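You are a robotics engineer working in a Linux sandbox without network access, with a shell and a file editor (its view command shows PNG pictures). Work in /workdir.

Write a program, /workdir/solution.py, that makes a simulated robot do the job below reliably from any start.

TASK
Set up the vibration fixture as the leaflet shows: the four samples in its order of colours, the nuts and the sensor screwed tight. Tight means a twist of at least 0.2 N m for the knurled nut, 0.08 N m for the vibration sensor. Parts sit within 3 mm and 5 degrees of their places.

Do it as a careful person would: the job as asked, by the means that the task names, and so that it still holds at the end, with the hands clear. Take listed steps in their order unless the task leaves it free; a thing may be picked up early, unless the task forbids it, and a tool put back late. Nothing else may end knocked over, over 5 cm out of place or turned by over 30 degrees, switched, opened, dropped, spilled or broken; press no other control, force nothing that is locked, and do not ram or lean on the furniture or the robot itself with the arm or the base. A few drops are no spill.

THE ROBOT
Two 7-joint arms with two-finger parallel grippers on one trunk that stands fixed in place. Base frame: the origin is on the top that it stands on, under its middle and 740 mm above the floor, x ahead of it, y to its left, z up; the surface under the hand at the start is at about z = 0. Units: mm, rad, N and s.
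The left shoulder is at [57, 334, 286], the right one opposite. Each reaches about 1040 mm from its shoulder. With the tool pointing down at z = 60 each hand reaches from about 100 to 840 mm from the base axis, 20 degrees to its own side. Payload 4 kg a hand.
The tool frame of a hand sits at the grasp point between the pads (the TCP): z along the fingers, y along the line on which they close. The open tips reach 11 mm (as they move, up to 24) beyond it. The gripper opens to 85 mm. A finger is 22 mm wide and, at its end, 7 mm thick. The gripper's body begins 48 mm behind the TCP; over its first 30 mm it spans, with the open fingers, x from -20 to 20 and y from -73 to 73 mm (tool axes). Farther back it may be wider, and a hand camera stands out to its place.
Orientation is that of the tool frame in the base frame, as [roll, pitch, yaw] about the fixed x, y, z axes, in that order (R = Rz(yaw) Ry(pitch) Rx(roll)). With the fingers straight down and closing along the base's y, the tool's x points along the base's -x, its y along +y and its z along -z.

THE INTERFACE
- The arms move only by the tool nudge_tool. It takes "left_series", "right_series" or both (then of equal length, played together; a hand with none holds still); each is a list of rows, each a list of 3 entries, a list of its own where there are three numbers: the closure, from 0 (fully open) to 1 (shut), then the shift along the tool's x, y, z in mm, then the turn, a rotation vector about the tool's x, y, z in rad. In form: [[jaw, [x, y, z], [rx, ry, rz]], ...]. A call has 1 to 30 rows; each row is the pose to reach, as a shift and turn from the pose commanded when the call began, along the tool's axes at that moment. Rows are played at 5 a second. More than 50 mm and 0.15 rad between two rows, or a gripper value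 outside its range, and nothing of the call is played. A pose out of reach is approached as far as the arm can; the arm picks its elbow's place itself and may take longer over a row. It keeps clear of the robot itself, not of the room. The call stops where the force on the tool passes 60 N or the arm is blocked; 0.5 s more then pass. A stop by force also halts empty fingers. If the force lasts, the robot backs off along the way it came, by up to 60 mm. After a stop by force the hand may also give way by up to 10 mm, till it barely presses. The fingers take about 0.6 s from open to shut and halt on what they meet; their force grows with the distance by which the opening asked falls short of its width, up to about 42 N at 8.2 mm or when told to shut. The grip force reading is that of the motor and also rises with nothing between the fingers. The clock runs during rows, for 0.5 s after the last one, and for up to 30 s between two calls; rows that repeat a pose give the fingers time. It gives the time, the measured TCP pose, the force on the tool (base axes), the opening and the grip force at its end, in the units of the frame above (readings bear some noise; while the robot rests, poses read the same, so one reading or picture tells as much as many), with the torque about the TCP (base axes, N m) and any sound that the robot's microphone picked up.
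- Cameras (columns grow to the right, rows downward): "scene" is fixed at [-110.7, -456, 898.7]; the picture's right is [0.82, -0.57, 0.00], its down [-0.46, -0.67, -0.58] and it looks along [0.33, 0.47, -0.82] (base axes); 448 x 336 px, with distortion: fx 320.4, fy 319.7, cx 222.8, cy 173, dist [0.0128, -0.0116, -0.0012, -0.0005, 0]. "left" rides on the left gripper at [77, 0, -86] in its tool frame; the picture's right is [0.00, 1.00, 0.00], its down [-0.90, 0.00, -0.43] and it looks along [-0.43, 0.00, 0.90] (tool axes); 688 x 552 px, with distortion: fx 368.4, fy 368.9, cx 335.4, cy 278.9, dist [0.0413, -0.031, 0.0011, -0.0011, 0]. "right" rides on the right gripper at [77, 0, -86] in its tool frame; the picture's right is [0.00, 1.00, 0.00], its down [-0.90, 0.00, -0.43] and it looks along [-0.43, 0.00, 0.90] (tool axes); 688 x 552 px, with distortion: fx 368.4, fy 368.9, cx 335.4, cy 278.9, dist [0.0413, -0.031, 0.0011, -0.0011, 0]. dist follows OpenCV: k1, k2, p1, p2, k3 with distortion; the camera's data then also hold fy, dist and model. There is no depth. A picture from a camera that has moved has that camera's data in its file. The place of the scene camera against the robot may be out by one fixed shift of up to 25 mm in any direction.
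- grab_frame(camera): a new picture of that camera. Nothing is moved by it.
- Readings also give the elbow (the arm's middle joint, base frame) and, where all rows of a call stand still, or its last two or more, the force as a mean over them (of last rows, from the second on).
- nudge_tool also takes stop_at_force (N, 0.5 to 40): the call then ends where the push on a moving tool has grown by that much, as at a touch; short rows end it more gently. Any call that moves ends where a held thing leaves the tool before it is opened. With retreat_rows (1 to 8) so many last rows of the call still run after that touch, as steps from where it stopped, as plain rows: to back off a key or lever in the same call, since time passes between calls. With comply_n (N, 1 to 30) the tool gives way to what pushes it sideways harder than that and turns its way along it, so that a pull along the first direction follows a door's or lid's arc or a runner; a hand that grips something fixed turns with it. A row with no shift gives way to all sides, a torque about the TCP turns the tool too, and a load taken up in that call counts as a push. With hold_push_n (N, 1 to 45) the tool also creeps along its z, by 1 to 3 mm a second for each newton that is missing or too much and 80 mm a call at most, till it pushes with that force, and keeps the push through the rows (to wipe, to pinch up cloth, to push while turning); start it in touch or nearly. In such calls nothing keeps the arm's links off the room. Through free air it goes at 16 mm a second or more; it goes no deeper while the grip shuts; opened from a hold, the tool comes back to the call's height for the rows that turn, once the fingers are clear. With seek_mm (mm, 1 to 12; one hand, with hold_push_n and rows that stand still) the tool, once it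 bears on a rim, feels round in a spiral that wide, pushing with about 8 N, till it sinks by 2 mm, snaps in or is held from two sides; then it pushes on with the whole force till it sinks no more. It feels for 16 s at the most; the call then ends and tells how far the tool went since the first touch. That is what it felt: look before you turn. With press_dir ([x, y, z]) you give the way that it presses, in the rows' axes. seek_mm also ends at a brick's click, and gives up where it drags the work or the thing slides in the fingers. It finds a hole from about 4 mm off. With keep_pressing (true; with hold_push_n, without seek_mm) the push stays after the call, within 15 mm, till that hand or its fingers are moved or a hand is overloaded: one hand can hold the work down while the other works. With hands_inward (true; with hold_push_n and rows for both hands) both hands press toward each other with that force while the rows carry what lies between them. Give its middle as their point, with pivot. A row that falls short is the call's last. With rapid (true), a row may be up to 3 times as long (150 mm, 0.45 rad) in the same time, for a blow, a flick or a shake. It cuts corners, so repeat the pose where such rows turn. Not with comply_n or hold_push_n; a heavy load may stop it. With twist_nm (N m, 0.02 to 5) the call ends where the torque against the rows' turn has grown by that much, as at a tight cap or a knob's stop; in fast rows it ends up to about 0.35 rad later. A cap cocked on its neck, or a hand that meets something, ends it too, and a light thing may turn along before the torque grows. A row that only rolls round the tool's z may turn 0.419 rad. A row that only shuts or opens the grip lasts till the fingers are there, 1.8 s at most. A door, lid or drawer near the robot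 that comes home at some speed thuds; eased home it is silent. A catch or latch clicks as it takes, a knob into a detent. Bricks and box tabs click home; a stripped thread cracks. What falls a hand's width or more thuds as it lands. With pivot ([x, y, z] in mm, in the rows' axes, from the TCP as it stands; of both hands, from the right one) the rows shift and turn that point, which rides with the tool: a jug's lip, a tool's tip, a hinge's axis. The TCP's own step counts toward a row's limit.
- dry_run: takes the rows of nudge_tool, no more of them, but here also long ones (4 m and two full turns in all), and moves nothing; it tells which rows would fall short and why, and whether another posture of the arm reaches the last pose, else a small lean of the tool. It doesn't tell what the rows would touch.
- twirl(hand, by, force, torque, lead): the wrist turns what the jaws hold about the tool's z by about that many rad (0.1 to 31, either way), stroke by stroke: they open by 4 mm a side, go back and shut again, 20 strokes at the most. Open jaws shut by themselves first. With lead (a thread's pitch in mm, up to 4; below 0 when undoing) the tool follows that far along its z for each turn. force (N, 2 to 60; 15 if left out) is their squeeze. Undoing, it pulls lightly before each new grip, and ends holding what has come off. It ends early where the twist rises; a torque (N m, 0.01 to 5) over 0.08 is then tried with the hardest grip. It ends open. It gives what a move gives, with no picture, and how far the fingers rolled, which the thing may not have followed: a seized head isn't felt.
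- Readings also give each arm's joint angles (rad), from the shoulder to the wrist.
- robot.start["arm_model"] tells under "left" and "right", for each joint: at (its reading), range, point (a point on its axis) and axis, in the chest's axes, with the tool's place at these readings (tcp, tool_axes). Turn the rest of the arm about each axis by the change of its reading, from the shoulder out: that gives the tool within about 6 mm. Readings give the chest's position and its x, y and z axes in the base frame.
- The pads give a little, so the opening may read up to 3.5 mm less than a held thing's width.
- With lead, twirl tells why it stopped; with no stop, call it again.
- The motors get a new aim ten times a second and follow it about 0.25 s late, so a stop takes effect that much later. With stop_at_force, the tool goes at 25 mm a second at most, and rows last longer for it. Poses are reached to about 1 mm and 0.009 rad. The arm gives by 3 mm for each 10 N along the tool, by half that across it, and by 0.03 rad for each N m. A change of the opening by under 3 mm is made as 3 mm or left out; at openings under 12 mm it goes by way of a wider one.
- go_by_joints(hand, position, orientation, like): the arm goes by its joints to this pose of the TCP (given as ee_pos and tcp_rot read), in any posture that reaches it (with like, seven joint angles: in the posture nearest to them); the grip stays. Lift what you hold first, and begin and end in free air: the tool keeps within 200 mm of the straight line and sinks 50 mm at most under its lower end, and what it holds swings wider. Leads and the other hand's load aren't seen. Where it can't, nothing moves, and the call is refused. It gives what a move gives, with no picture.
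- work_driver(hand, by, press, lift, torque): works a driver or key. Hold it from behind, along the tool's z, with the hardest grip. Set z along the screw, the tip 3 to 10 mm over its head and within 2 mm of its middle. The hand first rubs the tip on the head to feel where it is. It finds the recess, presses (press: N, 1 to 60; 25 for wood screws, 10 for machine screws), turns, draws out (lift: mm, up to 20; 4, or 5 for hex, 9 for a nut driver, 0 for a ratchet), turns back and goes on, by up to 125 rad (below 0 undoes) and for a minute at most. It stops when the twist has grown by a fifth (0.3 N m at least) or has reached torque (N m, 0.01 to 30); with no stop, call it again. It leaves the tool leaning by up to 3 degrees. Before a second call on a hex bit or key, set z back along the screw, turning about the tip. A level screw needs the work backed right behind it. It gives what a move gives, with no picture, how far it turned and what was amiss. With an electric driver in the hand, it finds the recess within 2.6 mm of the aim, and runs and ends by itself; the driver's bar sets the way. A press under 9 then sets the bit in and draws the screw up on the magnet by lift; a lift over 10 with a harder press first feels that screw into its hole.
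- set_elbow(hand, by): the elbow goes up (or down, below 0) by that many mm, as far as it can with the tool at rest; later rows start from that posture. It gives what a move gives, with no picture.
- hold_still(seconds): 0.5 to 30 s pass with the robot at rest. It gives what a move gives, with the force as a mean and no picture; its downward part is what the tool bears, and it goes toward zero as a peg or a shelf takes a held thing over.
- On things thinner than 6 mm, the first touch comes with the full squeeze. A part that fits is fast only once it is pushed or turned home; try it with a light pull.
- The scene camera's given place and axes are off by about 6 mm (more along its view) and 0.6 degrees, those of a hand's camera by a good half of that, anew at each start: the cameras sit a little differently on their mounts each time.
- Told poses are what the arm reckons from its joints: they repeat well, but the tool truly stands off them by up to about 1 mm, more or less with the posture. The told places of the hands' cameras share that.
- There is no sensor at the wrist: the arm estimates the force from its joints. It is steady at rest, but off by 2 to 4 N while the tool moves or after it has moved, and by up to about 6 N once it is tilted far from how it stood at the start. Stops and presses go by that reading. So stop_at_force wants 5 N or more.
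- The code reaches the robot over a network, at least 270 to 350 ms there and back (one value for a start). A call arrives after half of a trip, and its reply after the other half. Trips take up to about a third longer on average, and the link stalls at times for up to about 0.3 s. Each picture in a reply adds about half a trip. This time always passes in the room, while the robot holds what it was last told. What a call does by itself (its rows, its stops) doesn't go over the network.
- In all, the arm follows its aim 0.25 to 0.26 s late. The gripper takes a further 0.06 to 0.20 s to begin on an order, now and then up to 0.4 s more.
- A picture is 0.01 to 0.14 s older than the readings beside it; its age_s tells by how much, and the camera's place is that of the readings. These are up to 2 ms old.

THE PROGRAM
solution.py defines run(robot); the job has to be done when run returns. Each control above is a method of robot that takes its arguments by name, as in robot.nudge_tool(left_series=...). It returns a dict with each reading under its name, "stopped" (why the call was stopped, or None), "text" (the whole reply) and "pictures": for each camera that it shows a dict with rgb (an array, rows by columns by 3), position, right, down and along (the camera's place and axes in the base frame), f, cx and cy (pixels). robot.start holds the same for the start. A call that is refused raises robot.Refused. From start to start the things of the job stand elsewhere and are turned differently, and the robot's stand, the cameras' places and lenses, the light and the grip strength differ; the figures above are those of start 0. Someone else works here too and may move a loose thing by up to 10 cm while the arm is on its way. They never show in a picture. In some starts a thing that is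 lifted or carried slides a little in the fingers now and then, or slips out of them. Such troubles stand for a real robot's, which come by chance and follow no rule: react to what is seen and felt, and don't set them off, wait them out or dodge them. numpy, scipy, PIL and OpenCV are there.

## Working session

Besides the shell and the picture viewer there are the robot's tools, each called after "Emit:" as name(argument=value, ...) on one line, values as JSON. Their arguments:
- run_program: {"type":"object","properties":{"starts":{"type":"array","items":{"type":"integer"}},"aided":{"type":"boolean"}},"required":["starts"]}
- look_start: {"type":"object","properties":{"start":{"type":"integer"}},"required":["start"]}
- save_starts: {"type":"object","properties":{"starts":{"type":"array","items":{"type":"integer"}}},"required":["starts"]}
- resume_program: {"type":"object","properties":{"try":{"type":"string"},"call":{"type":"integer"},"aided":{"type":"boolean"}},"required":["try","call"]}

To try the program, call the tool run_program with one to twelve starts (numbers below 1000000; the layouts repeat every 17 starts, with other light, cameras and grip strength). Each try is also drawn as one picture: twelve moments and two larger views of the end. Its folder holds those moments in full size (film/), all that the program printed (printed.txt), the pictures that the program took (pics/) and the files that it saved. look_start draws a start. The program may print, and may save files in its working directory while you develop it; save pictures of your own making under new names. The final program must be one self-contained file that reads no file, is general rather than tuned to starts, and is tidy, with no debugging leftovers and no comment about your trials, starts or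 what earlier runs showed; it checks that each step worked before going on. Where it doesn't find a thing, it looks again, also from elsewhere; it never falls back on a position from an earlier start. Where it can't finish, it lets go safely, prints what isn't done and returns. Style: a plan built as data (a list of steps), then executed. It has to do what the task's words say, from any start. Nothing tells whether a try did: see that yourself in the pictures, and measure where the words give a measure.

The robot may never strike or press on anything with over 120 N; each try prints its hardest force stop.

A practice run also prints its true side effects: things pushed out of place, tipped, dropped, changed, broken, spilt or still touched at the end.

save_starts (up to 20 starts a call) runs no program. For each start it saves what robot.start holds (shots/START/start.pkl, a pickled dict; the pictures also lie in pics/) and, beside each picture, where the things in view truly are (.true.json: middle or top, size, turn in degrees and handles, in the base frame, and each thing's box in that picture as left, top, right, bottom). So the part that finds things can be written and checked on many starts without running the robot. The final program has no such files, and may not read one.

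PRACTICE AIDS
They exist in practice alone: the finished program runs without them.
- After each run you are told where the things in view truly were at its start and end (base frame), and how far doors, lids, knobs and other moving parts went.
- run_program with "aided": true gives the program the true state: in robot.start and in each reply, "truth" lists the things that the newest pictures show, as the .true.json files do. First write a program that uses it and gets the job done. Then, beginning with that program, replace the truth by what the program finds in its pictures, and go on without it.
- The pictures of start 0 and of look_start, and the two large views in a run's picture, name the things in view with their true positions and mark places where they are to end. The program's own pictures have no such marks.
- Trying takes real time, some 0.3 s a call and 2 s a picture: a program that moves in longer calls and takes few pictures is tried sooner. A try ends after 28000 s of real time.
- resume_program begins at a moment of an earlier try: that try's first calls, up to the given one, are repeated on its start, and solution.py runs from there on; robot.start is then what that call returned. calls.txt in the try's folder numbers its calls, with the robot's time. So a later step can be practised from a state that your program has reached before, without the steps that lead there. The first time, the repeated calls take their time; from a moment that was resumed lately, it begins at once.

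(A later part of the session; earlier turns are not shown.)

```bash
cd /workdir && cat dev/src/d_*.py
```

```text
# ---------------------------------------------------------------------------------------------
# Pictures
# ---------------------------------------------------------------------------------------------

# Ranges of lightness, warmth and greenness, each as the logarithm of a ratio to the table's.
MATERIALS = {
    "table": ((-0.5, -0.07, -0.04), (0.5, 0.07, 0.04)),
    "grey": ((-0.9, -0.5, -0.15), (3, -0.1, 0.06)),
    "steel": ((-1.0, -0.5, -0.15), (3, -0.08, 0.06)),
    "white": ((-0.15, -0.4, -0.15), (3, -0.08, 0.06)),
    "black": ((-5, -0.6, -0.2), (-0.6, -0.04, 0.1)),
    "red": ((-5, 0.4, -2), (3, 3, -0.25)),
    "blue": ((-1.6, -3, -0.4), (3, -0.55, 0.2)),
    "green": ((-5, -3, 0.25), (3, -0.2, 2)),
    "gold": ((-5, 0.25, 0.06), (3, 3, 0.36)),
    "yellow": ((-5, 0.3, 0.2), (3, 3, 2)),
}


def told_camera(picture):
    return np.r_[np.c_[picture["right"], picture["down"], picture["along"], picture["position"]], [(0, 0, 0, 1)]]


class View:
    """A picture from a hand camera, with the place of the camera and of what blocks its sight."""

    def __init__(self, picture, arm, tool, opening, screens):
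        self.rgb, self.arm, self.tool, self.told = picture["rgb"], arm, tool, told_camera(picture)
        self.focal = np.array((picture["f"], picture.get("fy", picture["f"])))
        self.centre = np.array((picture["cx"], picture["cy"]))
        self.distortion = np.array(picture.get("dist", np.zeros(5)), float)
        self.screens = placed(tool, finger_boxes(opening)) + screens
        self.tones = cv2.GaussianBlur(np.log(self.rgb.astype(np.float32) + 25), (0, 0), 0.7)

    @property
    def camera(self):
        return self.told @ self.arm.mount

    @property
    def eye(self):
        return origin(self.camera)

    def project(self, points, camera=None):
        camera = self.camera if camera is None else camera
        local = (points - origin(camera)) @ camera[:3, :3]
        depth = np.maximum(local[..., 2], 1e-3)
        x, y = np.clip(local[..., 0] / depth, -1.3, 1.3), np.clip(local[..., 1] / depth, -1.3, 1.3)
        k1, k2, p1, p2, k3 = self.distortion
        r2 = x * x + y * y
        scale = 1 + r2 * (k1 + r2 * (k2 + r2 * k3))
        bent = (x * scale + 2 * p1 * x * y + p2 * (r2 + 2 * x * x), y * scale + p1 * (r2 + 2 * y * y) + 2 * p2 * x * y)
        return np.stack(bent, -1) * self.focal + self.centre

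    def on_level(self, pixels, height):
        """Where the rays through these pixels meet a level plane."""
        matrix = np.r_[np.c_[np.diag(self.focal), self.centre], [(0, 0, 1)]]
        flat = cv2.undistortPoints(np.asarray(pixels, np.float32).reshape(-1, 1, 2), matrix, self.distortion)[:, 0]
        rays = np.c_[flat, np.ones(len(flat))] @ self.camera[:3, :3].T
        return self.eye + rays * ((height - self.eye[2]) / np.minimum(rays[:, 2:], -0.02))

    def shows(self, points, screens=(), border=3):
        pixels = self.project(points)
        inside = (pixels > border).all(1) & (pixels < np.array(self.rgb.shape[1::-1]) - 1 - border).all(1)
        inside[inside] = ~hidden(self.eye, points[inside], self.screens + list(screens), 0.3)
        return inside

    def sight(self, height, screens=()):
        """A mask of the pixels in which the level at this height is not blocked."""
        rows, columns = self.rgb.shape[:2]
        grid = np.mgrid[1.5:columns:4, 1.5:rows:4].T
        points = self.on_level(grid.reshape(-1, 2), height)
        free = ~hidden(self.eye, points, self.screens + list(screens), 1.0)
        return cv2.resize(free.reshape(grid.shape[:2]).astype(np.float32), (columns, rows))

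    def colours(self):
        """Lightness, warmth and greenness of each pixel, against those of the table near it."""
        tones = cv2.GaussianBlur(np.log(self.rgb.astype(np.float32) + 12), (0, 0), 1.0)
        colours = tones @ np.array(((1 / 3, 1, -0.5), (1 / 3, 0, 1), (1 / 3, -1, -0.5)), np.float32)
        if self.arm.table_colour is None:
            samples = colours[self.sight(0) > 0.9][::7]
            typical = samples[np.argsort(samples[:, 1])[int(0.75 * len(samples))]]
            for _ in range(4):
                typical = np.median(samples[(np.abs(samples - typical) < (0.5, 0.07, 0.04)).all(1)], axis=0)
            self.arm.table_colour = typical
        colours -= self.arm.table_colour
        table = cv2.inRange(colours, *MATERIALS["table"]) / np.float32(255)
        overall = (table * colours[..., 0]).sum() / (table.sum() + 100)
        nearby = [cv2.blur(image, (61, 61)) for image in (table * colours[..., 0], table)]
        colours[..., 0] -= (nearby[0] + 0.05 * overall) / (nearby[1] + 0.05)
        return colours

    @cached_property
    def masks(self):
        colours = self.colours()
        return {look: np.packbits(cv2.inRange(colours, *span), axis=1) for look, span in MATERIALS.items()}

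    def material(self, look):
        """An image that is 1 where the picture shows this material."""
        return np.unpackbits(self.masks[look], axis=1, count=self.rgb.shape[1]).astype(np.float32)


def read_at(image, pixels):
    """The image's values at an array (rows, columns, 2) of pixel positions."""
    return cv2.remap(image, pixels.astype(np.float32), None, cv2.INTER_LINEAR, borderMode=cv2.BORDER_REPLICATE)


def edge_profiles(view, shape, pose, axes, reach, screens):
    """For each edge point in view: the contrast along its normal, in half pixels, and the
    pixels by which a shift or turn of the thing about the axes moves it along that normal."""
    points, directions = shape.outline(apply(inv(pose), [view.eye])[0])
    points, directions = apply(pose, points), directions @ pose[:3, :3].T
    shown = view.shows(points, screens)
    points, directions = points[shown], directions[shown]
    if not len(points):
        return np.zeros((0, 4 * reach + 1)), np.zeros((0, 6))
    pixels = view.project(points)
    tangent = view.project(points + 0.1 * directions) - pixels
    tangent /= norm(tangent, axis=1, keepdims=True) + 1e-9
    normal = tangent[:, ::-1] * (1, -1)
    steps = np.arange(-2 * reach - 1, 2 * reach + 2)[:, None] / 2
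    line = pixels[:, None] + steps * normal[:, None]
    tones = sum(read_at(view.tones, line + side * tangent[:, None]) for side in (-1.2, 0, 1.2)) / 3
    change = tones[:, 2:] - tones[:, :-2]
    contrast = np.sqrt(change.mean(-1) ** 2 + 4 * change.var(-1))
    motions = [np.broadcast_to(axis, points.shape) for axis in axes.T]
    motions += [np.cross(axis, points - origin(pose)) for axis in axes.T]
    rates = [((view.project(points + 0.002 * motion) - pixels) * normal).sum(1) / 0.002 for motion in motions]
    return contrast, np.array(rates).T


def fit_edges(views, shape, pose, spread, axes=np.eye(3), screens=()):
    """Lays the shape's edges onto those in the pictures. The spread says how far the pose may be
    off, along and about the axes. Gives the pose and the share of edge points that found an edge,
    with those counted apart that fix the pose along the first axis and along the second."""
    spread, total, support = np.array(spread, float), np.zeros(6), 0.0
    for reach in (14, 4, 3):
        found = [edge_profiles(view, shape, pose, axes, reach, screens) for view in views]
        contrast, rates = (np.vstack(part) for part in zip(*found))
        if len(rates) < 15:
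            return pose, 0.0
        rates, strength = rates * spread, contrast / (contrast + 0.06)
        offsets = np.arange(-2 * reach, 2 * reach + 1) / 2
        step = best_guess(strength, rates, reach) if reach > 5 else np.zeros(6)
        left, middle, right = contrast[:, :-2], contrast[:, 1:-1], contrast[:, 2:]
        peaks = np.where((middle >= left) & (middle > right), strength[:, 1:-1], 0)
        places = offsets[1:-1] + 0.25 * (left - right) / np.minimum(left - 2 * middle + right, -1e-9)
        rows = np.arange(len(rates))
        for width in (1.5, 1.0, 0.7, 0.7):
            liking = peaks ** 2 * np.exp(-0.5 * ((places - (rates @ step)[:, None]) / width) ** 2)
            best = liking.argmax(1)
            weighted = rates.T * liking[rows, best]
            step = np.linalg.solve(weighted @ rates + np.eye(6), weighted @ places[rows, best].clip(-reach, reach) - total)
        bearing = np.c_[np.ones(len(rates)), rates[:, :2] ** 2 + 1e-9]
        shares = (liking[rows, best] > 0.07) @ bearing / bearing.sum(0)
        support = (shares[0] + shares.min()) / 2
        total += step
        move = step * spread
        pose = moved_to(frame(turn=axes @ move[3:]) @ pose, origin(pose) + axes @ move[:3])
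    return pose, support


def best_guess(strength, rates, reach):
    """The step, in units of the spread, that puts the most contrast under the edge points."""
    smooth = cv2.GaussianBlur(strength.astype(np.float32), (7, 1), 1.5) ** 2
    smooth = np.pad(smooth, ((0, 0), (1, 1)), constant_values=np.median(smooth))
    picked = RANDOM.permutation(len(rates))[:250]
    guesses = RANDOM.normal(0, 1, (2500, 6)) * RANDOM.choice((0.3, 1), (2500, 1))
    for scatter in (0.3, 0.15, 0.07, 0):
        columns = np.clip(np.rint(2 * (guesses @ rates[picked].T + reach)).astype(int) + 1, 0, smooth.shape[1] - 1)
        score = smooth[picked, columns].mean(1) * (1 - 0.004 * (guesses ** 2).sum(1))
        leaders = guesses[np.argsort(-score)[:30]]
        guesses = np.vstack((leaders, np.repeat(leaders, 30, 0) + RANDOM.normal(0, scatter, (900, 6))))
    return leaders[0]


def silhouettes(view, shape, pose):
    """The material and the outline in the picture of each piece of the shape, the lowest first,
    and the outlines of the holes that show."""
    def drawn(points):
        return cv2.convexHull(view.project(points).astype(np.float32))[:, 0]

    solids = sorted(shape.solids, key=lambda solid: apply(pose, solid.points)[:, 2].max())
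    pieces = [(solid.look, solid.coloured(pose, view.eye)) for solid in solids]
    eye = apply(inv(pose), [view.eye])[0]
    return ([(look, drawn(points)) for look, points in pieces if look and len(points)],
            [drawn(apply(pose, rim)) for rim, facing in shape.rims if (eye - rim[0]) @ facing > 0])


def cut_out(image, corner, scale, size):
    matrix = scale * np.c_[np.eye(2), -corner]
    return cv2.warpAffine(image, matrix, tuple(int(length) for length in size), flags=cv2.INTER_LINEAR)


def match(view, sight, shape, pose, slack, least_shown=0.75):
    """Slides the shape's silhouette over the picture by up to `slack` mm. Gives how well its
    materials fill it and end at its rim (1 at best), and the pose where they do so best."""
    pieces, holes = silhouettes(view, shape, pose)
    if not pieces:
        return 0.0, pose
    corners = np.vstack([outline for _, outline in pieces])
    scale = min(1.0, 80 / np.ptp(corners, axis=0).max())
    hull = cv2.convexHull(corners)
    rim = max(2, round(scale * cv2.contourArea(hull) / (cv2.arcLength(hull, True) + 1)))
    corner = corners.min(0) - (rim + 2) / scale
    size = np.ceil(scale * np.ptp(corners, axis=0)).astype(int) + 2 * rim + 5
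    looks = list({look for look, _ in pieces})
    labels = np.zeros(size[::-1], np.uint8)
    for label, outline in [(looks.index(look) + 1, outline) for look, outline in pieces] + [(0, one) for one in holes]:
        cv2.fillConvexPoly(labels, np.rint(16 * scale * (outline - corner)).astype(np.int32), label, shift=4)
    body = (labels > 0).astype(np.uint8)
    outside = 1 - cv2.dilate(body, np.ones((3, 3)))
    slide = int(scale * slack * view.focal[0] / norm(view.eye - origin(pose)))
    window = partial(cut_out, corner=corner - slide / scale, scale=scale, size=size + 2 * slide)
    free, gain, weights = window(sight), 0.0, np.zeros(labels.shape, np.float32)
    for index, look in enumerate(looks, 1):
        inside = (labels == index).astype(np.uint8)
        around = cv2.dilate(inside, cv2.getStructuringElement(cv2.MORPH_ELLIPSE, (2 * rim + 3,) * 2)) * outside
        weight = 1 / np.sqrt(inside.sum() + 10)
        weights += weight * inside
        gain += weight * cv2.matchTemplate(window(view.material(look)) * free, np.float32(inside - 0.6 * around),
                                           cv2.TM_CCORR)
    score = gain / np.maximum(cv2.matchTemplate(free, weights, cv2.TM_CCORR), least_shown * weights.sum() + 1e-6)
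    _, best, _, place = cv2.minMaxLoc(score)
    pixel = view.project(origin(pose))
    start, end = view.on_level([pixel, pixel + (np.array(place) - slide) / scale], origin(pose)[2])
    return best, shift(*(end - start)) @ pose


def patches(view, sight, look, height, size):
    """Points at this height where the picture shows the material over about this size."""
    pixels = size * view.focal[0] / (view.eye[2] - height)
    density = cv2.GaussianBlur(view.material(look) * sight, (0, 0), np.clip(pixels / 4, 1.5, 20))
    density += 1e-4 * RANDOM.random(density.shape, np.float32)
    peaks = (density > 0.4) & (density == cv2.dilate(density, np.ones((int(1.5 * pixels) | 1,) * 2)))
    return view.on_level(np.argwhere(peaks)[:, ::-1], height) if peaks.any() else np.zeros((0, 3))


def best_match(view, sight, shape, rest, point, turns, slack):
    """The best match of a shape that lies in the pose `rest`, turned, near this point."""
    def tried(centre, yaws, slack):
        poses = [shift(*centre[:2]) @ about(z=yaw) @ rest for yaw in yaws]
        found = [(*match(view, sight, shape, pose, slack), yaw) for pose, yaw in zip(poses, yaws)]
        return max(found, key=lambda one: one[0])

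    score, pose, yaw = tried(point, turns, slack)
    if score > 0.2:
        step = turns[1] - turns[0] if len(turns) > 1 else 0.0
        score, pose, yaw = tried(origin(pose), np.unique(yaw + step * np.arange(-3, 4) / 4), 0.3 * slack)
    return score, pose


def mark_shows(view, part, pose):
    """Whether the picture shows the part's mark at this pose (1) or that it is not there (-1); 0 if it is hidden."""
    contrast, _ = edge_profiles(view, part.mark, pose, np.eye(3), 1, placed(pose, part.shape.boxes[:1]))
    return np.log(np.percentile(contrast.max(1), 30) / 0.025 + 1e-6).clip(-1, 1) if len(contrast) > 30 else 0.0


def dark_dots(view):
    """The middles of the small dark spots in the picture."""
    grey = cv2.cvtColor(view.rgb, cv2.COLOR_RGB2GRAY).astype(np.float32)
    ground = cv2.morphologyEx(cv2.GaussianBlur(grey, (0, 0), 0.8), cv2.MORPH_CLOSE,
                              cv2.getStructuringElement(cv2.MORPH_ELLIPSE, (17, 17)))
    darkness = 1 - grey / (ground + 1)
    stats = cv2.connectedComponentsWithStats(((darkness > 0.22) & (ground > 60)).astype(np.uint8))[2]
    middles = [(-99, -99)]
    for x, y, width, height, area in stats[1:]:
        if area > max(4, 0.5 * width * height) and max(width, height) < 16 and min(x, y) > 2:
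            moments = cv2.moments(np.clip(darkness[y - 2:y + height + 2, x - 2:x + width + 2] - 0.1, 0, 1))
            middles.append((x - 2 + moments["m10"] / moments["m00"], y - 2 + moments["m01"] / moments["m00"]))
    return np.array(middles)


def plate_dots(view, plate, screens=()):
    """The plate's holes that the picture shows, in the plate's frame, and their pixels."""
    dots, points = dark_dots(view), apply(plate, PLATE_DOTS)
    offsets = dots - view.project(points)[:, None]
    shown = view.shows(points, screens, border=10)
    near = offsets[shown][norm(offsets[shown], axis=2) < 8 * view.focal[0] / norm(view.eye - origin(plate))]
    misses = [norm(offsets - common, axis=2) for common in near] or [norm(offsets, axis=2)]
    miss = min(misses, key=lambda one: one.min(1).clip(0, 3).sum())
    paired = shown & (miss.min(1) < 3)
    return PLATE_DOTS[paired], dots[miss.argmin(1)[paired]]


def calibrate(sightings, plate):
    """From views of the plate's holes: how the camera sits on its mount, and the plate's pose."""
    spread = np.array((4, 4, 7, 0.01, 0.01, 0.01, 20, 20, 0.1, 0.002, 0.002, 0.1))

    def poses(values):
        values = values * spread
        return frame(values[:3], values[3:6]), plate @ frame(values[6:9], values[9:])

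    def errors(values):
        mount, pose = poses(values)
        return np.concatenate([(view.project(apply(pose, points), view.told @ mount) - pixels).ravel() / 0.5
                               for view, points, pixels in sightings] + [values])

    solution = least_squares(errors, np.zeros(12), loss="soft_l1")
    return *poses(solution.x), 0.5 * np.median(np.abs(solution.fun[:-12]))


def leaflet_behind(view, plate):
    """The pose that best puts the leaflet's lower edge between paper and table, and how well it does."""
    along = np.linspace(-204, 204, 24)
    probes = [(3, y, 5) for y in along] + [(-9, y, 0) for y in along] + [(0, y, 0) for y in (-222, 222)]
    grid = np.mgrid[110:280:4, -100:260:7, -0.24:0.25:0.02].reshape(3, -1).T
    poses = plate @ frame(np.c_[grid[:, :2], np.full(len(grid), -PLATE_TOP)], grid[:, 2:] * (0, 0, 1))
    columns, rows = np.rint(view.project(apply(poses, probes))).astype(int).T
    paper, table = (cv2.blur(view.material(look), (3, 3))[rows.clip(0, view.rgb.shape[0] - 1),
                                                           columns.clip(0, view.rgb.shape[1] - 1)].T
                    for look in ("white", "table"))
    score = 0.85 * (paper[:, :24] * table[:, 24:48]).mean(1) + 0.15 * table[:, 48:].mean(1)
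    return poses[score.argmax()], score.max()


def colour_order(view, leaflet):
    """The samples' colours from left to right in the leaflet's view from above, or None if unclear."""
    up, left = np.mgrid[-25:25:0.5, -60:60:0.5]
    points = apply(leaflet @ LEANING, np.stack((0 * up, left + PANEL_AT[0], up + PANEL_AT[1]), -1).reshape(-1, 3))
    pixels = view.project(points).reshape(*up.shape, 2)
    shares = {look: read_at(view.material(look), pixels) for look in ("gold", "red", "blue", "green")}
    bars = shares.pop("gold")
    if bars.mean() < 0.06 or not view.shows(points[::20]).all():
        return None
    shares["white"] = 1 - sum(shares.values())
    up, left = up - np.average(up, weights=bars), left - np.average(left, weights=bars)
    collars = [(np.abs(up) < 3.5) & (np.abs(left - PANEL_SCALE * vee) < 3) for vee in VEES]
    order = [max(shares, key=lambda look: shares[look][collar].mean()) for collar in collars]
    clear = all(shares[look][collar].mean() > 0.6 for look, collar in zip(order, collars))
    return order if clear and len(set(order)) == len(VEES) else None
```

```bash
cd /workdir && cat dev/src/e_*.py dev/src/f_*.py
```

```text
# ---------------------------------------------------------------------------------------------
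# Moving the arms
# ---------------------------------------------------------------------------------------------

SIGHT_LINE = np.array((-np.sin(0.28), 0, np.cos(0.28)))
HIGH = 410.0


class Arm:
    """One arm with its gripper and camera."""

    def __init__(self, cell, side):
        self.cell, self.side = cell, side
        self.closure = 0.0
        self.mount, self.table_colour, self.tool_from_camera = np.eye(4), None, []
        self.load = self.grip = self.hold = None
        self.aim = self.tool
        self.rest = shift(290, 720 * SIDE[side], HIGH) @ pointing_down(2.0 * SIDE[side])

    def read(self, name):
        return np.array(self.cell.reading[f"{self.side}_{name}"])

    @property
    def tool(self):
        return frame(self.read("ee_pos"), Rotation.from_euler("xyz", self.read("tcp_rot")).as_rotvec())

    @property
    def opening(self):
        return float(self.read("grip_width"))

    @property
    def other(self):
        return self.cell.arms["right" if self.side == "left" else "left"]

    def links(self, at_rest=False):
        """The moving links as obstacles: as they stand, or as they would at rest."""
        tool = self.rest if at_rest else self.tool
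        elbow = postures(self.side, tool[None])[1][0, len(SWIVELS) // 2] if at_rest else self.read("elbow")
        wrist, palm, tips = apply(tool, [(0, 0, -WRIST_TO_TCP), (0, 0, -120), (0, 0, -50)])
        return [rod(shoulder(self.side), elbow, 55), rod(elbow, wrist, 50), rod(wrist, palm, 50), rod(palm, tips, 90)]

    def robot_around(self, at_rest=True):
        """The parts of the robot that this arm's hand has to keep clear of."""
        return MAST + column("left") + column("right") + self.other.links(at_rest)

    def postures(self, tools, at_rest=True):
        robot = MAST[2:] + column(self.other.side) + self.other.links(at_rest)
        return rated_postures(self.side, tools, robot, self.cell.walls())

    def strain(self, tools):
        return self.postures(tools)[0].min(1)

    def balls(self):
        """The hand and what it holds, as balls in the tool frame."""
        centres, radii = hand_balls(min(self.opening, FULL_OPENING))
        if self.load is None:
            return centres, radii
        points = apply(self.hold, self.load.shape.skin)
        return np.vstack((centres, points)), np.r_[radii, np.full(len(points), 3.0)]

    # Rows

    def rows(self, poses):
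        relative = inv(self.aim) @ poses
        rows, previous = [], np.zeros(3)
        for offset, turn in zip(origin(relative), turn_of(relative)):
            other_way = turn * (1 - 2 * PI / max(norm(turn), 1e-9))
            previous = min(turn, other_way, key=lambda choice: norm(choice - previous))
            rows.append([self.closure, offset.tolist(), previous.tolist()])
        return {f"{self.side}_series": rows}

    def reaches(self, poses):
        picked = np.unique(np.linspace(len(poses) - 1, 0, 30).round().astype(int))
        return "would fall short" not in self.cell.call("dry_run", **self.rows(poses[picked]))["text"]

    def play(self, poses, **options):
        """Plays the poses and tells whether a touch or a twist that was asked for has ended them.
        Rows count from the commanded pose, `aim`."""
        for first in range(0, len(poses), 22):
            piece = poses[first:first + 22]
            reply = self.cell.call("nudge_tool", **self.rows(piece), **options)
            stopped, miss = reply["stopped"] or "", gap(piece[-1], self.tool)[0]
            self.aim = self.tool if stopped or miss > 3 else piece[-1]
            if "asked" in stopped:
                return True
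            if stopped:
                raise Trouble(f"the {self.side} arm {stopped}")
            if miss > 3 and "out of reach" in reply["text"]:
                raise NoWay(f"the {self.side} arm fell short")
        return False

    def line(self, *goals, step=30.0, **options):
        return self.play(glide(self.aim, *goals, step=step), **options)

    def skill(self, control, **arguments):
        reply = self.cell.call(control, hand=self.side, **arguments)
        self.aim = self.tool
        return reply

    def set_opening(self, opening):
        self.closure = float(np.clip(1 - opening / FULL_OPENING, 0, 1))
        self.cell.call("nudge_tool", **self.rows(np.array([self.aim] * 2)))

    def feel_for_hole(self):
        """Presses straight down, and feels round in a spiral till what the hand holds sinks in."""
        self.cell.call("nudge_tool", **self.rows(np.array([self.aim] * 2)), hold_push_n=8, seek_mm=4,
                       press_dir=(-self.aim[2, :3]).tolist())
        self.aim = self.tool

    # Postures

    @property
    def flipped(self):
        """Whether the shoulder has turned over, which leaves the upper arm little room to roll."""
        return abs(self.read("joint angles")[2]) > 1.9

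    def ease_elbow(self):
        """Raises the elbow if it has sunk to one side without need."""
        (strain,), _ = self.postures(self.tool[None], at_rest=False)
        joints, elbow = (values[0, strain.argmin()] for values in postures(self.side, self.tool[None])[:2])
        sunk, rolled = elbow[2] - self.read("elbow")[2], abs(joints[2] - self.read("joint angles")[2])
        if np.isfinite(strain.min()) and not self.flipped and (sunk > 30 or sunk > 0 and rolled > 0.7):
            with suppress(Trouble):
                self.skill("set_elbow", by=float(sunk + 5))

    def rolls(self, tools):
        """The last joint's angle for each of these poses, with the elbow on top."""
        return postures(self.side, tools)[0][:, len(SWIVELS) // 2, 6]

    def roll_to(self, tools):
        return np.abs(self.rolls(tools) - self.rolls(self.tool[None]))

    # Routes

    def route_choices(self, goal):
        """Lists of stations to the goal: direct, over the top or by the usual detours, and then by random ones."""
        start = station(self.tool)
        short = station(goal, start[3])
        ends = [short, short - (0, 0, 0, np.copysign(2 * PI, short[3] - start[3]), 0, 0)]
        top = max(start[2], short[2])
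        heights = [top] + [height for height in (150, 200, 270, 350, HIGH) if height > top + 20]
        detours = ((250, 0), (380, 0), (430, 250), (430, -250), (540, 330 * SIDE[self.side]))

        def over(end, height, detour=None):
            rise, fall = np.r_[start[:2], height, start[3:]], np.r_[end[:2], height, end[3:]]
            middle = [] if detour is None else [np.r_[detour, height, (start[3:] + end[3:]) / 2]]
            return [start, rise, *middle, fall, end]

        yield ([[start, end] for end in ends] + [over(end, height) for end in ends for height in heights]
               + [over(end, height, detour) for end in ends for height in heights[:4] for detour in detours])
        for spread in (1, 1, 2, 2, 3, 3):
            choices = []
            for end in ends * 20:
                shares = np.sort(RANDOM.random((2, 1)), axis=0)
                scatter = RANDOM.normal(0, spread, (2, 6)) * (70, 70, 50, 0.3, 0.12, 0.12) + (30, 0, 60, 0, 0, 0)
                choices.append([start, *(start + shares * (end - start) + scatter), end])
            yield choices

    def routes(self, goal):
        """Clear ways to the goal, the easiest first."""
        centres, radii = self.balls()
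        things = self.cell.obstacles() + self.robot_around(at_rest=False)
        ends = apply(np.array([self.tool, goal]), centres)
        room_wanted = min(20.0, clearance(ends, radii, things).min() - 2)
        height_wanted = min(60.0, (ends[..., 2] - radii).min() - 2)

        def rating(stations, poses):
            strain = strain_along(*self.postures(poses, at_rest=False), self.read("joint angles")[6])
            balls = apply(through(stations, 15.0), centres)
            clear = (strain < 5000 and (balls[..., 2] - radii).min() >= height_wanted
                     and clearance(balls, radii, things).min() >= room_wanted)
            return len(poses) + 2 * (strain % 1000) + 30 * (strain // 1000) if clear else np.inf

        for choices in self.route_choices(goal):
            ways = [through(stations, 30.0 if self.load else 45.0) for stations in choices]
            ratings, rated, given = np.array([len(poses) for poses in ways], float), set(), 0
            while given < 4 and np.isfinite(ratings.min()):
                index = ratings.argmin()
                if index in rated:
                    ratings[index], given = np.inf, given + 1
                    yield ways[index]
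                else:
                    ratings[index] = rating(choices[index], ways[index])
                    rated.add(index)

    def follow_route(self, goal, *onward):
        self.ease_elbow()
        for poses in itertools.islice(self.routes(goal), 8):
            if self.reaches(np.concatenate((poses, glide(goal, *onward))) if onward else poses):
                with suppress(NoWay):
                    self.play(poses)
                    self.ease_elbow()
                    return True
                break
        return False

    def start_afresh(self):
        """Goes high up before the shoulder, and there by the joints into the arm's usual posture."""
        for x, y in ((380, 290), (430, 150), (330, 420)):
            gates = shift(x, y * SIDE[self.side], HIGH) @ round_about(12) @ pointing_down()
            if any(self.follow_route(gate) for gate in gates[np.argsort(self.roll_to(gates) + abs(self.rolls(gates)))[:2]]):
                goal = shift(470, 230 * SIDE[self.side], HIGH + 20) @ pointing_down(1.7 * SIDE[self.side])
                with suppress(Trouble):
                    return self.skill("go_by_joints", position=origin(goal).tolist(),
                                      orientation=Rotation.from_matrix(goal[:3, :3]).as_euler("xyz").tolist(),
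                                      like=postures(self.side, goal[None])[0][0, len(SWIVELS) // 2].tolist())

    def travel(self, goal, *onward):
        """Brings the tool to the goal, in a posture from which it reaches the onward poses too."""
        if goal is not self.rest:
            self.other.park()
            self.cell.working = self
        if not self.flipped and self.follow_route(goal, *onward) and not self.flipped:
            return
        self.start_afresh()
        if not self.follow_route(goal, *onward):
            raise NoWay(f"the {self.side} hand finds no way to {origin(goal).round()}")

    def rise(self, height):
        """Straight up, as far as the arm can; gently at first, in case the hand is caught."""
        with suppress(NoWay):
            if origin(self.tool)[2] < min(height, 125) and self.line(shift(z=14) @ self.aim, step=5.0, stop_at_force=15):
                raise Trouble(f"the {self.side} hand is caught")
            if origin(self.tool)[2] < height:
                self.line(shift(z=height - origin(self.aim)[2]) @ self.aim, step=20.0)

    @property
    def parked(self):
        return gap(self.tool, self.rest)[0] < 20

    def park(self):
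        if not self.parked:
            self.travel(self.rest)

    # Looking

    def view_choices(self, point, distance, along):
        """Tool poses from which the camera sees the point, best along the given line, and their costs."""
        turns = np.array([pointing_down(yaw, pitch, roll) for yaw in np.arange(12) * PI / 6
                          for pitch in (-0.55, -0.28, 0, 0.3, 0.6) for roll in (-0.4, 0, 0.4)])
        sight = turns[:, :3, :3] @ SIGHT_LINE
        eyes = point - distance * sight
        tools = frame(eyes - turns[:, :3, :3] @ CAMERA_AT) @ turns
        centres, radii = self.balls()
        balls = apply(tools, centres)
        around = self.robot_around()
        cost = self.strain(tools) + 6 * (1 - sight @ along) + 3 * (1 + turns[:, 2, 2])
        cost += 0.3 * self.roll_to(tools)
        for corner in ((0, 0, 0), (25, 25, 0), (25, -25, 0), (-25, 25, 0), (-25, -25, 0)):
            cost += 2.0 * hidden(point + corner + (0, 0, 5), eyes, around + self.cell.screens())
        cost[clearance(balls, radii, around + self.cell.obstacles()) < 20] = np.inf
        cost[(balls[..., 2] - radii).min(1) < 45] = np.inf
        return tools, cost

    def look(self):
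        """Takes a picture. The camera's told place is steadier than the tool's, so the tool's is taken from it."""
        picture = self.cell.call("grab_frame", camera=self.side)["pictures"][self.side]
        self.tool_from_camera.append(inv(told_camera(picture)) @ self.tool)
        self.aim = told_camera(picture) @ mean_pose(np.array(self.tool_from_camera))
        return View(picture, self, self.aim, self.opening, self.robot_around(at_rest=False) + self.links()[:2])


# ---------------------------------------------------------------------------------------------
# The parts
# ---------------------------------------------------------------------------------------------

@dataclass(eq=False)
class Grip:
    hold: np.ndarray            # the part's pose in the tool frame
    width: float
    cost: float
    fits: bool                  # the other grips serve only to turn the part or bring it to a better place


@dataclass(eq=False)
class Part:
    name: str
    shape: Shape
    look: str                   # the material that gives it away
    rests: list                 # the ways in which it can lie on the table, the usual one first
    likes: np.ndarray           # the turns that leave it the same
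    grips: list
    seen_as: Shape = None       # its shape together with what it stands in
    mark: Shape = None          # the little that tells its top from its bottom
    slack: float = 6.0          # how far it may slide in the fingers and still be fitted
    pose: np.ndarray = None     # None while it is lost or in a hand
    last_seen: np.ndarray = None
    doubtful: bool = False
    handled: bool = False       # if so, it may have come to lie in any way
    fitted: bool = False
    failed: list = field(default_factory=list)      # the tool poses in which it could not be taken

    def __post_init__(self):
        self.seen_as = self.seen_as or self.shape

    def boxes(self):
        return placed(self.pose, self.seen_as.boxes)

    def lose(self):
        self.pose, self.last_seen, self.fitted = None, origin(self.pose), False

    def likely_rests(self):
        return self.rests if self.handled else self.rests[:1]

    def turns(self, rest):
        """Turns about the vertical, close enough to find the part, till it looks the same again."""
        upright = sum((rest @ like @ inv(rest))[2, 2] > 0.99 for like in self.likes)
        radius = norm(self.shape.corners @ rest[:2, :3].T, axis=1).max()
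        return np.arange(0, 2 * PI / upright, min(10 / radius, 0.5))


def lying(shape, *turns):
    return [shift(z=-apply(turn, shape.corners)[:, 2].min()) @ turn for turn in turns]


def both(first, second):
    return (first[:, None] @ second).reshape(-1, 4, 4)


def from_above(width, floor, pitches, at=0.0, turn=np.eye(4), cost=0.0, fits=False, roll=0.0):
    """Grips across y on the part, turned so, with the finger tips at x = `at` and down to z = `floor`."""
    tips = [about(x=roll) @ shift(at + 5 * np.sin(pitch), 0, floor + 11 * abs(np.sin(pitch))) @ pointing_down(0, pitch)
            for pitch in pitches]
    return [Grip(shift(z=tip_reach(width)) @ inv(tip) @ turn, width, cost + pitch ** 2 + 3 * abs(roll), fits)
            for tip, pitch in zip(tips, pitches)]


ASIDE = about(z=PI / 2)
SLANTS = (-0.8, -0.55, -0.3, 0.3, 0.55, 0.8)


def pinches(part):
    """Grips that serve to fetch a part out of an awkward place: all in which the pads meet it opposite each other."""
    grips, height = [], origin(part.pose)[2]
    pose = about(z=-heading(part.pose)) @ moved_to(part.pose, (0, 0, height))
    for turn, at in itertools.product(round_about(24), (-12, -6, 0, 6, 12)):
        points = apply(turn @ pose, part.shape.edges[:, :3])
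        along, across = points[np.abs(points[:, 0] - at) < 10.5, :2].T
        if len(across) and 0.8 * np.ptp(points[:, 1]) < np.ptp(across) < 60:
            width, middle = np.ptp(across), (across.min() + across.max()) / 2
            first, second = along[across < across.min() + 0.7], along[across > across.max() - 0.7]
            overlap = min(first.max(), second.max()) - max(first.min(), second.min())
            if overlap > -0.25 * width:
                grips += from_above(width, max(1.1, height - 6), (-0.5, 0, 0.5), at, shift(y=-middle) @ turn @ pose,
                                    3 - min(overlap, 9) / 3 + abs(at) / 6)
    return grips


def beam_grips(floor):
    """With the hand leaning a little, its camera sees the hole at the near end."""
    return (from_above(22, floor, [-0.25], fits=True) + from_above(22, floor, [-0.45], cost=1, fits=True)
            + from_above(22, floor, (-0.7, 0, 0.3, 0.6))
            + [grip for at in (-42, 42) for grip in from_above(22, floor, (-0.4, 0, 0.4), at, cost=2)])


def saddle():
    rests = lying(SADDLE, about(), about(x=PI / 2), about(x=PI))
    return Part("saddle", SADDLE, "black", rests, round_about(2), beam_grips(-7))


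def bar():
    rests = lying(BAR, about(), about(x=PI / 2))
    return Part("bar", BAR, "gold", rests, both(round_about(2), round_about(2, (1, 0, 0))), beam_grips(-4))


def sample(colour):
    """If it lies close along the plate, it is taken by an end, or lengthwise by the top of its collar."""
    shape = sample_shape(colour)
    grips = from_above(27, -6.5, (-0.25, 0, 0.25), fits=True) + from_above(27, -10, (-0.8, -0.5, 0.5, 0.8))
    grips += from_above(26, 9.8, [0], turn=ASIDE, cost=5)
    for end, roll in itertools.product((1, -1), (0, -0.4, 0.4)):
        grips += from_above(18, -6, (-0.3 * end, 0, 0.4 * end), 32 * end, cost=2, roll=roll)
        grips += from_above(18, -8, (-0.6 * end, -0.9 * end), 42 * end, cost=2, roll=roll)
    return Part(f"{colour} sample", shape, colour, lying(shape, about()),
                both(round_about(2), round_about(8, (1, 0, 0))), grips)


def nut():
    grips = from_above(25.8, -4, [0], fits=True) + from_above(25.8, -5.5, SLANTS)
    grips += from_above(25.8, -5, (-0.8, 0, 0.8), turn=about(x=PI), cost=1)
    rests = lying(NUT, about(), about(y=0.82), LENGTHWISE, about(x=PI))
    return Part("nut", NUT, "steel", rests, round_about(24), grips)


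def block():
    steep = (*SLANTS, -1.0, -1.15)
    grips = (from_above(24, -4, (-0.25, 0), fits=True) + from_above(46, -5, (-0.25, 0), turn=ASIDE, cost=1, fits=True)
             + from_above(24, -7.5, steep) + from_above(46, -7.5, steep, turn=ASIDE))
    rests = lying(BLOCK, about(), about(x=PI / 2), LENGTHWISE, about(x=PI - 0.63), about(x=PI))
    return Part("block", BLOCK, "blue", rests, round_about(2), grips, mark=BLOCK_STUD)


def sensor():
    """It is stood up in a slanted grip from the connector's end, and screwed on in a grip along its axis."""
    grips = from_above(18, -3, [0], fits=True)
    for camera_side in round_about(2):
        for lean in (0.6, PI / 4, PI / 2 - 0.6):
            height = 11 * np.sin(lean) - 7.7
            tips = shift(-height / np.tan(lean), 0, height) @ pointing_down(0, -lean) @ camera_side
            grips.append(Grip(shift(z=tip_reach(18)) @ inv(tips) @ LENGTHWISE, 18, 0.0, False))
        turn = camera_side @ shift(-8.5) @ LENGTHWISE
        grips += from_above(18, -6, (-0.3, 0, 0.3), turn=turn)
        grips += from_above(32.5, -7, (0, *SLANTS), turn=camera_side @ ASIDE @ shift(-3.25) @ LENGTHWISE, cost=2)
        grips += from_above(22, -7, SLANTS, turn=camera_side @ shift(3) @ LENGTHWISE, cost=3)
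    return Part("sensor", SENSOR, "steel", lying(SENSOR, LENGTHWISE, about()), round_about(6), grips)


def tag():
    """If it has fallen flat, it is stood up in a slanted grip on its side edges."""
    flat = about(x=PI / 2)
    grips = from_above(3, 2, (-0.25, 0), fits=True) + from_above(3, -2, (-0.8, -0.5, 0.3, 0.6), cost=1, fits=True)
    grips += from_above(50, -1.4, (-0.8, -1.0), 14, ASIDE @ flat, cost=1, fits=True)
    rests = [shift(z=30.5), *lying(TAG, flat)]
    return Part("tag", TAG, "yellow", rests, round_about(2), grips, TAG_IN_HOLDER, LETTERING, 12.0)


def all_parts():
    """In the order in which they are told apart: the plainest to see first."""
    return [*map(sample, ("red", "green", "blue")), bar(), bar(), saddle(), saddle(), sample("white"), block(), tag(),
            nut(), nut(), nut(), nut(), sensor()]
```

```bash
cd /workdir && cat dev/src/g_*.py
```

```text
# ---------------------------------------------------------------------------------------------
# The workplace, as far as it is known
# ---------------------------------------------------------------------------------------------

# In the plate's frame: the table's free top and the partitions round it.
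TABLE_AREA = np.array(((-400, -600), (400, 600)))
PARTITIONS = [box((398, -620, -20), (460, 620, 330)), box((135, -900, -20), (185, -598, 330)),
              box((-600, -1500, -20), (460, -650, 300))]
UNSEEN = box((-400, -900, 0), (1200, 900, 345))


class Cell:
    """The robot with what it has seen of the plate, the leaflet and the parts."""

    def __init__(self, robot):
        self.robot, self.reading = robot, robot.start
        self.arms = {side: Arm(self, side) for side in SIDE}
        self.plate = self.leaflet = self.holder = None
        self.parts = all_parts()
        self.working = None

    def call(self, control, **arguments):
        try:
            reply = getattr(self.robot, control)(**arguments)
        except self.robot.Refused as refusal:
            raise Trouble(f"{control} was refused: {refusal}") from refusal
        if "left_ee_pos" in reply:
            self.reading = reply
        return reply

    def walls(self):
        boxes = [] if self.plate is None else placed(self.plate, PARTITIONS)
        return boxes + ([] if self.leaflet is None else placed(self.leaflet, LEAFLET_STAND))

    def screens(self):
        """The fixed things that may hide a part from the camera."""
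        boxes = [] if self.plate is None else placed(self.plate, PLATE.boxes)
        return self.walls() + boxes + ([] if self.holder is None else placed(self.holder, HOLDER.boxes))

    def part_boxes(self, but=()):
        return [one for part in self.parts if part not in but and part.pose is not None for one in part.boxes()]

    def obstacles(self, but=()):
        return self.screens() + self.part_boxes(but) + [UNSEEN] * (self.leaflet is None)

    def on_table(self, points, margin=0.0):
        local = apply(inv(self.plate), points)[..., :2]
        inside = ((local > TABLE_AREA[0] + margin) & (local < TABLE_AREA[1] - margin)).all(-1)
        return (inside & (clearance(points[:, None], 0.0, self.screens()) > 0)
                & (clearance(points[:, None] * (1, 1, 0), 0.0, self.walls()) > 0))

    def table_points(self):
        (front, right), (back, left) = TABLE_AREA
        points = apply(self.plate, np.mgrid[front + 30:back:40, right + 30:left:40, -8:-7].reshape(3, -1).T)
        solid = self.screens() + MAST[:1] + column("left") + column("right")
        return points[clearance(points[:, None], 10.0, solid) > 0]

    def view_of(self, point, distance, arms=None, unlike=(), along=(0, 0, -1)):
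        """A picture of the point, by the hand that gets it most easily, from a side not used in `unlike`."""
        choices = []
        for arm in arms or self.arms.values():
            tools, cost = arm.view_choices(point, distance, along)
            for view in unlike:
                if view.arm is arm and norm(view.eye - point) < 2 * distance:
                    cost += 3 * np.exp(-norm(turn_of(inv(view.tool) @ tools), axis=1) ** 2)
            cost += 1.0 * (arm is not self.working)
            choices += [(cost[index], arm, tools[index]) for index in np.argsort(cost)[:3] if np.isfinite(cost[index])]
        for _, arm, tool in sorted(choices, key=lambda choice: choice[0]):
            with suppress(NoWay):
                arm.travel(tool)
                return arm.look()
        raise NoWay(f"no hand gets a view of {np.round(point)}")

    # Finding the bearings

    def find_plate(self):
        views = []
        for x, y in ((280, 0), (260, -130), (280, 130), (380, 0), (200, 0), (280, 0)):
            view = self.view_of(np.array((x, y, 0.0)), 520, unlike=views)
            views.append(view)
            sight = view.sight(PLATE_TOP)
            for point in patches(view, sight, "grey", PLATE_TOP, 110):
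                if 100 < point[0] < 520 and abs(point[1]) < 350:
                    score, pose = best_match(view, sight, PLATE, shift(z=PLATE_TOP), point, np.arange(-6, 7) / 5, 90)
                    pose, support = fit_edges([view], PLATE, pose, (5, 5, 0, 0, 0, 0.04))
                    if score > 0.7 and support > 0.5:
                        self.plate = pose
                        return views
        raise Trouble("the plate is nowhere to be seen")

    def find_leaflet(self, views):
        for _ in range(5):
            pose, score = leaflet_behind(views[-1], self.plate)
            if score > 0.7:
                self.leaflet = fit_edges(views[-1:], LEAFLET, pose, (4, 6, 0, 0, 0, 0.02))[0]
                return
            views.append(self.view_of(apply(self.plate, [(180, 80, 0)])[0], 520, unlike=views))
        raise Trouble("the leaflet is nowhere to be seen")

    def calibrate_camera(self, arm):
        views, sightings = [], []
        for distance, aside in ((300, 60), (300, -60), (220, 0), (220, 30), (280, -30), (240, 0), (300, 0), (220, 0)):
            view = self.view_of(apply(self.plate, [(-25, aside, 0)])[0], distance, [arm], views)
            views.append(view)
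            points, pixels = plate_dots(view, fit_edges([view], PLATE, self.plate, (3, 3, 2, 0, 0, 0.015))[0])
            if len(points) >= 10:
                sightings.append((view, points, pixels))
            if len(sightings) >= 5:
                arm.mount, self.plate, error = calibrate(sightings, self.plate)
                if error < 0.4:
                    return views
        raise Trouble(f"the {arm.side} camera could not be calibrated")

    def read_leaflet(self, views):
        """The order of the colours, from the leaflet's view from above."""
        for _ in range(5):
            panel = apply(self.leaflet @ LEANING, [(0, PANEL_AT[0], PANEL_AT[1] - 10)])[0]
            views.append(self.view_of(panel, 270, unlike=views[-1:], along=self.leaflet[:3, :3] @ (0.7, 0, -0.7)))
            self.leaflet = fit_edges(views, LEAFLET, self.leaflet, (3, 4, 0, 0, 0, 0.015))[0]
            order = colour_order(views[-1], self.leaflet)
            if order:
                return order
        raise Trouble("the order of the colours can't be read from the leaflet")

    # Finding the parts

    def lost(self):
        held = [arm.load for arm in self.arms.values()]
        return [part for part in self.parts if part.pose is None and part not in held]

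    def scan(self, points, distance, views):
        """Adds views, each of the place where most of the points are still unseen, till all are seen."""
        weights = np.ones(len(points))
        nearness = np.exp(-norm(points[:, None] - points, axis=2) ** 2 / (0.35 * distance) ** 2)

        def tick_off(view):
            close = norm(points - view.eye, axis=1) < 1.35 * distance
            weights[close & view.shows(points, self.screens(), border=25)] *= 0.05

        for view in views:
            tick_off(view)
        while (weights > 0.3).any():
            index = np.argmax(nearness @ np.where(weights > 0.3, weights, 0) * (weights > 0.3))
            with suppress(NoWay):
                views.append(self.view_of(points[index], distance, unlike=views))
                tick_off(views[-1])
            weights[norm(points - points[index], axis=1) < 60] *= 0.25

    def evidence(self, views, part, pose):
        """Fits the part to the nearest views that show it. Gives how sure the find is, and the pose."""
        shape, screens = part.seen_as, self.screens() + self.part_boxes(but=[part])
        skin = apply(pose, shape.skin)
        views = [view for view in views if view.shows(skin, screens).mean() > 0.5]
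        views = sorted(views, key=lambda view: norm(view.eye - origin(pose)))[:3]
        if not views:
            return 0.0, pose
        distances = np.array([norm(view.eye - origin(pose)) for view in views])
        turn = 3 / shape.radius * (len(part.turns(pose)) > 1)
        pose, support = fit_edges(views, shape, pose, (3, 3, 0, 0, 0, turn), about(z=heading(pose))[:3, :3], screens)
        scores = [match(view, view.sight(origin(pose)[2], screens), shape, pose, 2, 0.5)[0] for view in views]
        sure = (np.average(scores, weights=distances ** -4) + support) / 2 * (support > 0.35)
        if part.handled and part.mark is not None:
            poses = pose, moved_to(about(z=PI) @ pose, origin(pose))
            marks = [np.mean([mark_shows(view, part, one) for view in views]) for one in poses]
            return sure + 0.1 * max(marks), poses[np.argmax(marks)]
        return sure, pose

    def finds(self, views, sights, part):
        """The places where the views seem to show such a part, with how sure each is."""
        shape, found = part.seen_as, []
        for rest in part.likely_rests():
            taken = []
            for view, sight in zip(views, sights):
                for point in patches(view, sight, part.look, origin(rest)[2], 22):
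                    if self.on_table(point[None], 5)[0] and clearance(point[None], 0.0, taken) > 4:
                        score, pose = best_match(view, sight, shape, rest, point, part.turns(rest), 0.9 * shape.radius)
                        sure, pose = self.evidence(views, part, pose) if score > 0.45 else (0.0, pose)
                        if sure > 0.55 and self.on_table(origin(pose)[None])[0]:
                            found.append((sure, part.name, pose))
                        if sure > 0.75:
                            taken += placed(pose, shape.boxes)
        return found

    def spot(self, views):
        """Looks for the lost parts in these views. The steel ones look alike, so they vie for the places."""
        for _, group in itertools.groupby(self.lost(), key=lambda part: part.look == "steel" or part.name):
            group = list(group)
            sights = [view.sight(10, self.screens() + self.part_boxes()) for view in views]
            kinds = {part.name: part for part in sorted(group, key=lambda part: part.handled)}
            finds = [find for part in kinds.values() for find in self.finds(views, sights, part)]
            for sure, name, pose in sorted(finds, key=lambda find: -find[0]):
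                part = next((part for part in group if part.name == name and part.pose is None), None)
                if part and all(clearance(apply(pose, scale * part.shape.skin), 0.0, self.part_boxes()) > -3
                                for scale in (1, 0.3)):
                    part.pose, part.doubtful = pose, sure < 0.72

    def search(self, points, distance, views):
        """Looks over these points for the lost parts, and from close by at what it is in doubt about."""
        self.scan(points, distance, views)
        self.spot(views)
        visited = []
        for _ in range(4):
            doubted = [part for part in self.parts if part.pose is not None and part.doubtful
                       and all(norm(origin(part.pose) - point) > 20 for point in visited)]
            for part in doubted:
                visited.append(origin(part.pose))
                with suppress(NoWay):
                    views.append(self.view_of(origin(part.pose), 130 + 1.4 * max(part.shape.radius, 50)))
            if not doubted:
                break
            for part in doubted:
                part.pose = None
            self.spot(views)
        for part in self.parts:
            part.doubtful = False

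    def search_nearby(self, views=()):
        """Looks for the parts that have gone from their places, round where they were."""
        places = [part.last_seen for part in self.lost() if part.last_seen is not None]
        if places:
            points = self.table_points()
            self.search(points[norm(points[:, None] - places, axis=2).min(1) < 135], 330, list(views))
        for part in self.parts:
            part.last_seen = None

    def at_hand(self, name):
        """The loose parts of this kind. If none is known, the table is searched for them."""
        for distance in (440, 320, None):
            parts = [part for part in self.parts if part.name == name and not part.fitted and part.pose is not None]
            if parts:
                return parts
            if distance:
                self.search(self.table_points(), distance, [])
        for part in self.lost():
            part.handled, part.seen_as = True, part.shape
        raise Trouble(f"no {name} is to be found")

    def review(self, view, target):
        """Takes the target's pose afresh from a close view, and looks whether its neighbours are still there."""
        for part in self.parts:
            if part is target or part.pose is None or part.fitted or gap(part.pose, target.pose)[0] > 220:
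                continue
            screens = self.screens() + self.part_boxes(but=[part])
            if view.shows(apply(part.pose, part.seen_as.skin), screens).mean() > 0.8:
                if match(view, view.sight(origin(part.pose)[2], screens), part.seen_as, part.pose, 10)[0] < 0.2:
                    part.lose()
        sight = view.sight(origin(target.pose)[2], self.screens() + self.part_boxes(but=[target]))
        slid = [best_match(view, sight, target.seen_as, rest, origin(target.pose), target.turns(rest), 12)[1]
                for rest in target.likely_rests()]
        (sure, pose), *others = [self.evidence([view], target, pose) for pose in (target.pose, *slid)]
        sure, pose = max((sure + 0.03, pose), *others, key=lambda one: one[0])
        if sure > (0.56 if norm(origin(pose) - origin(target.pose)) < 5 else 0.7):
            target.pose = pose
        else:
            target.lose()
```

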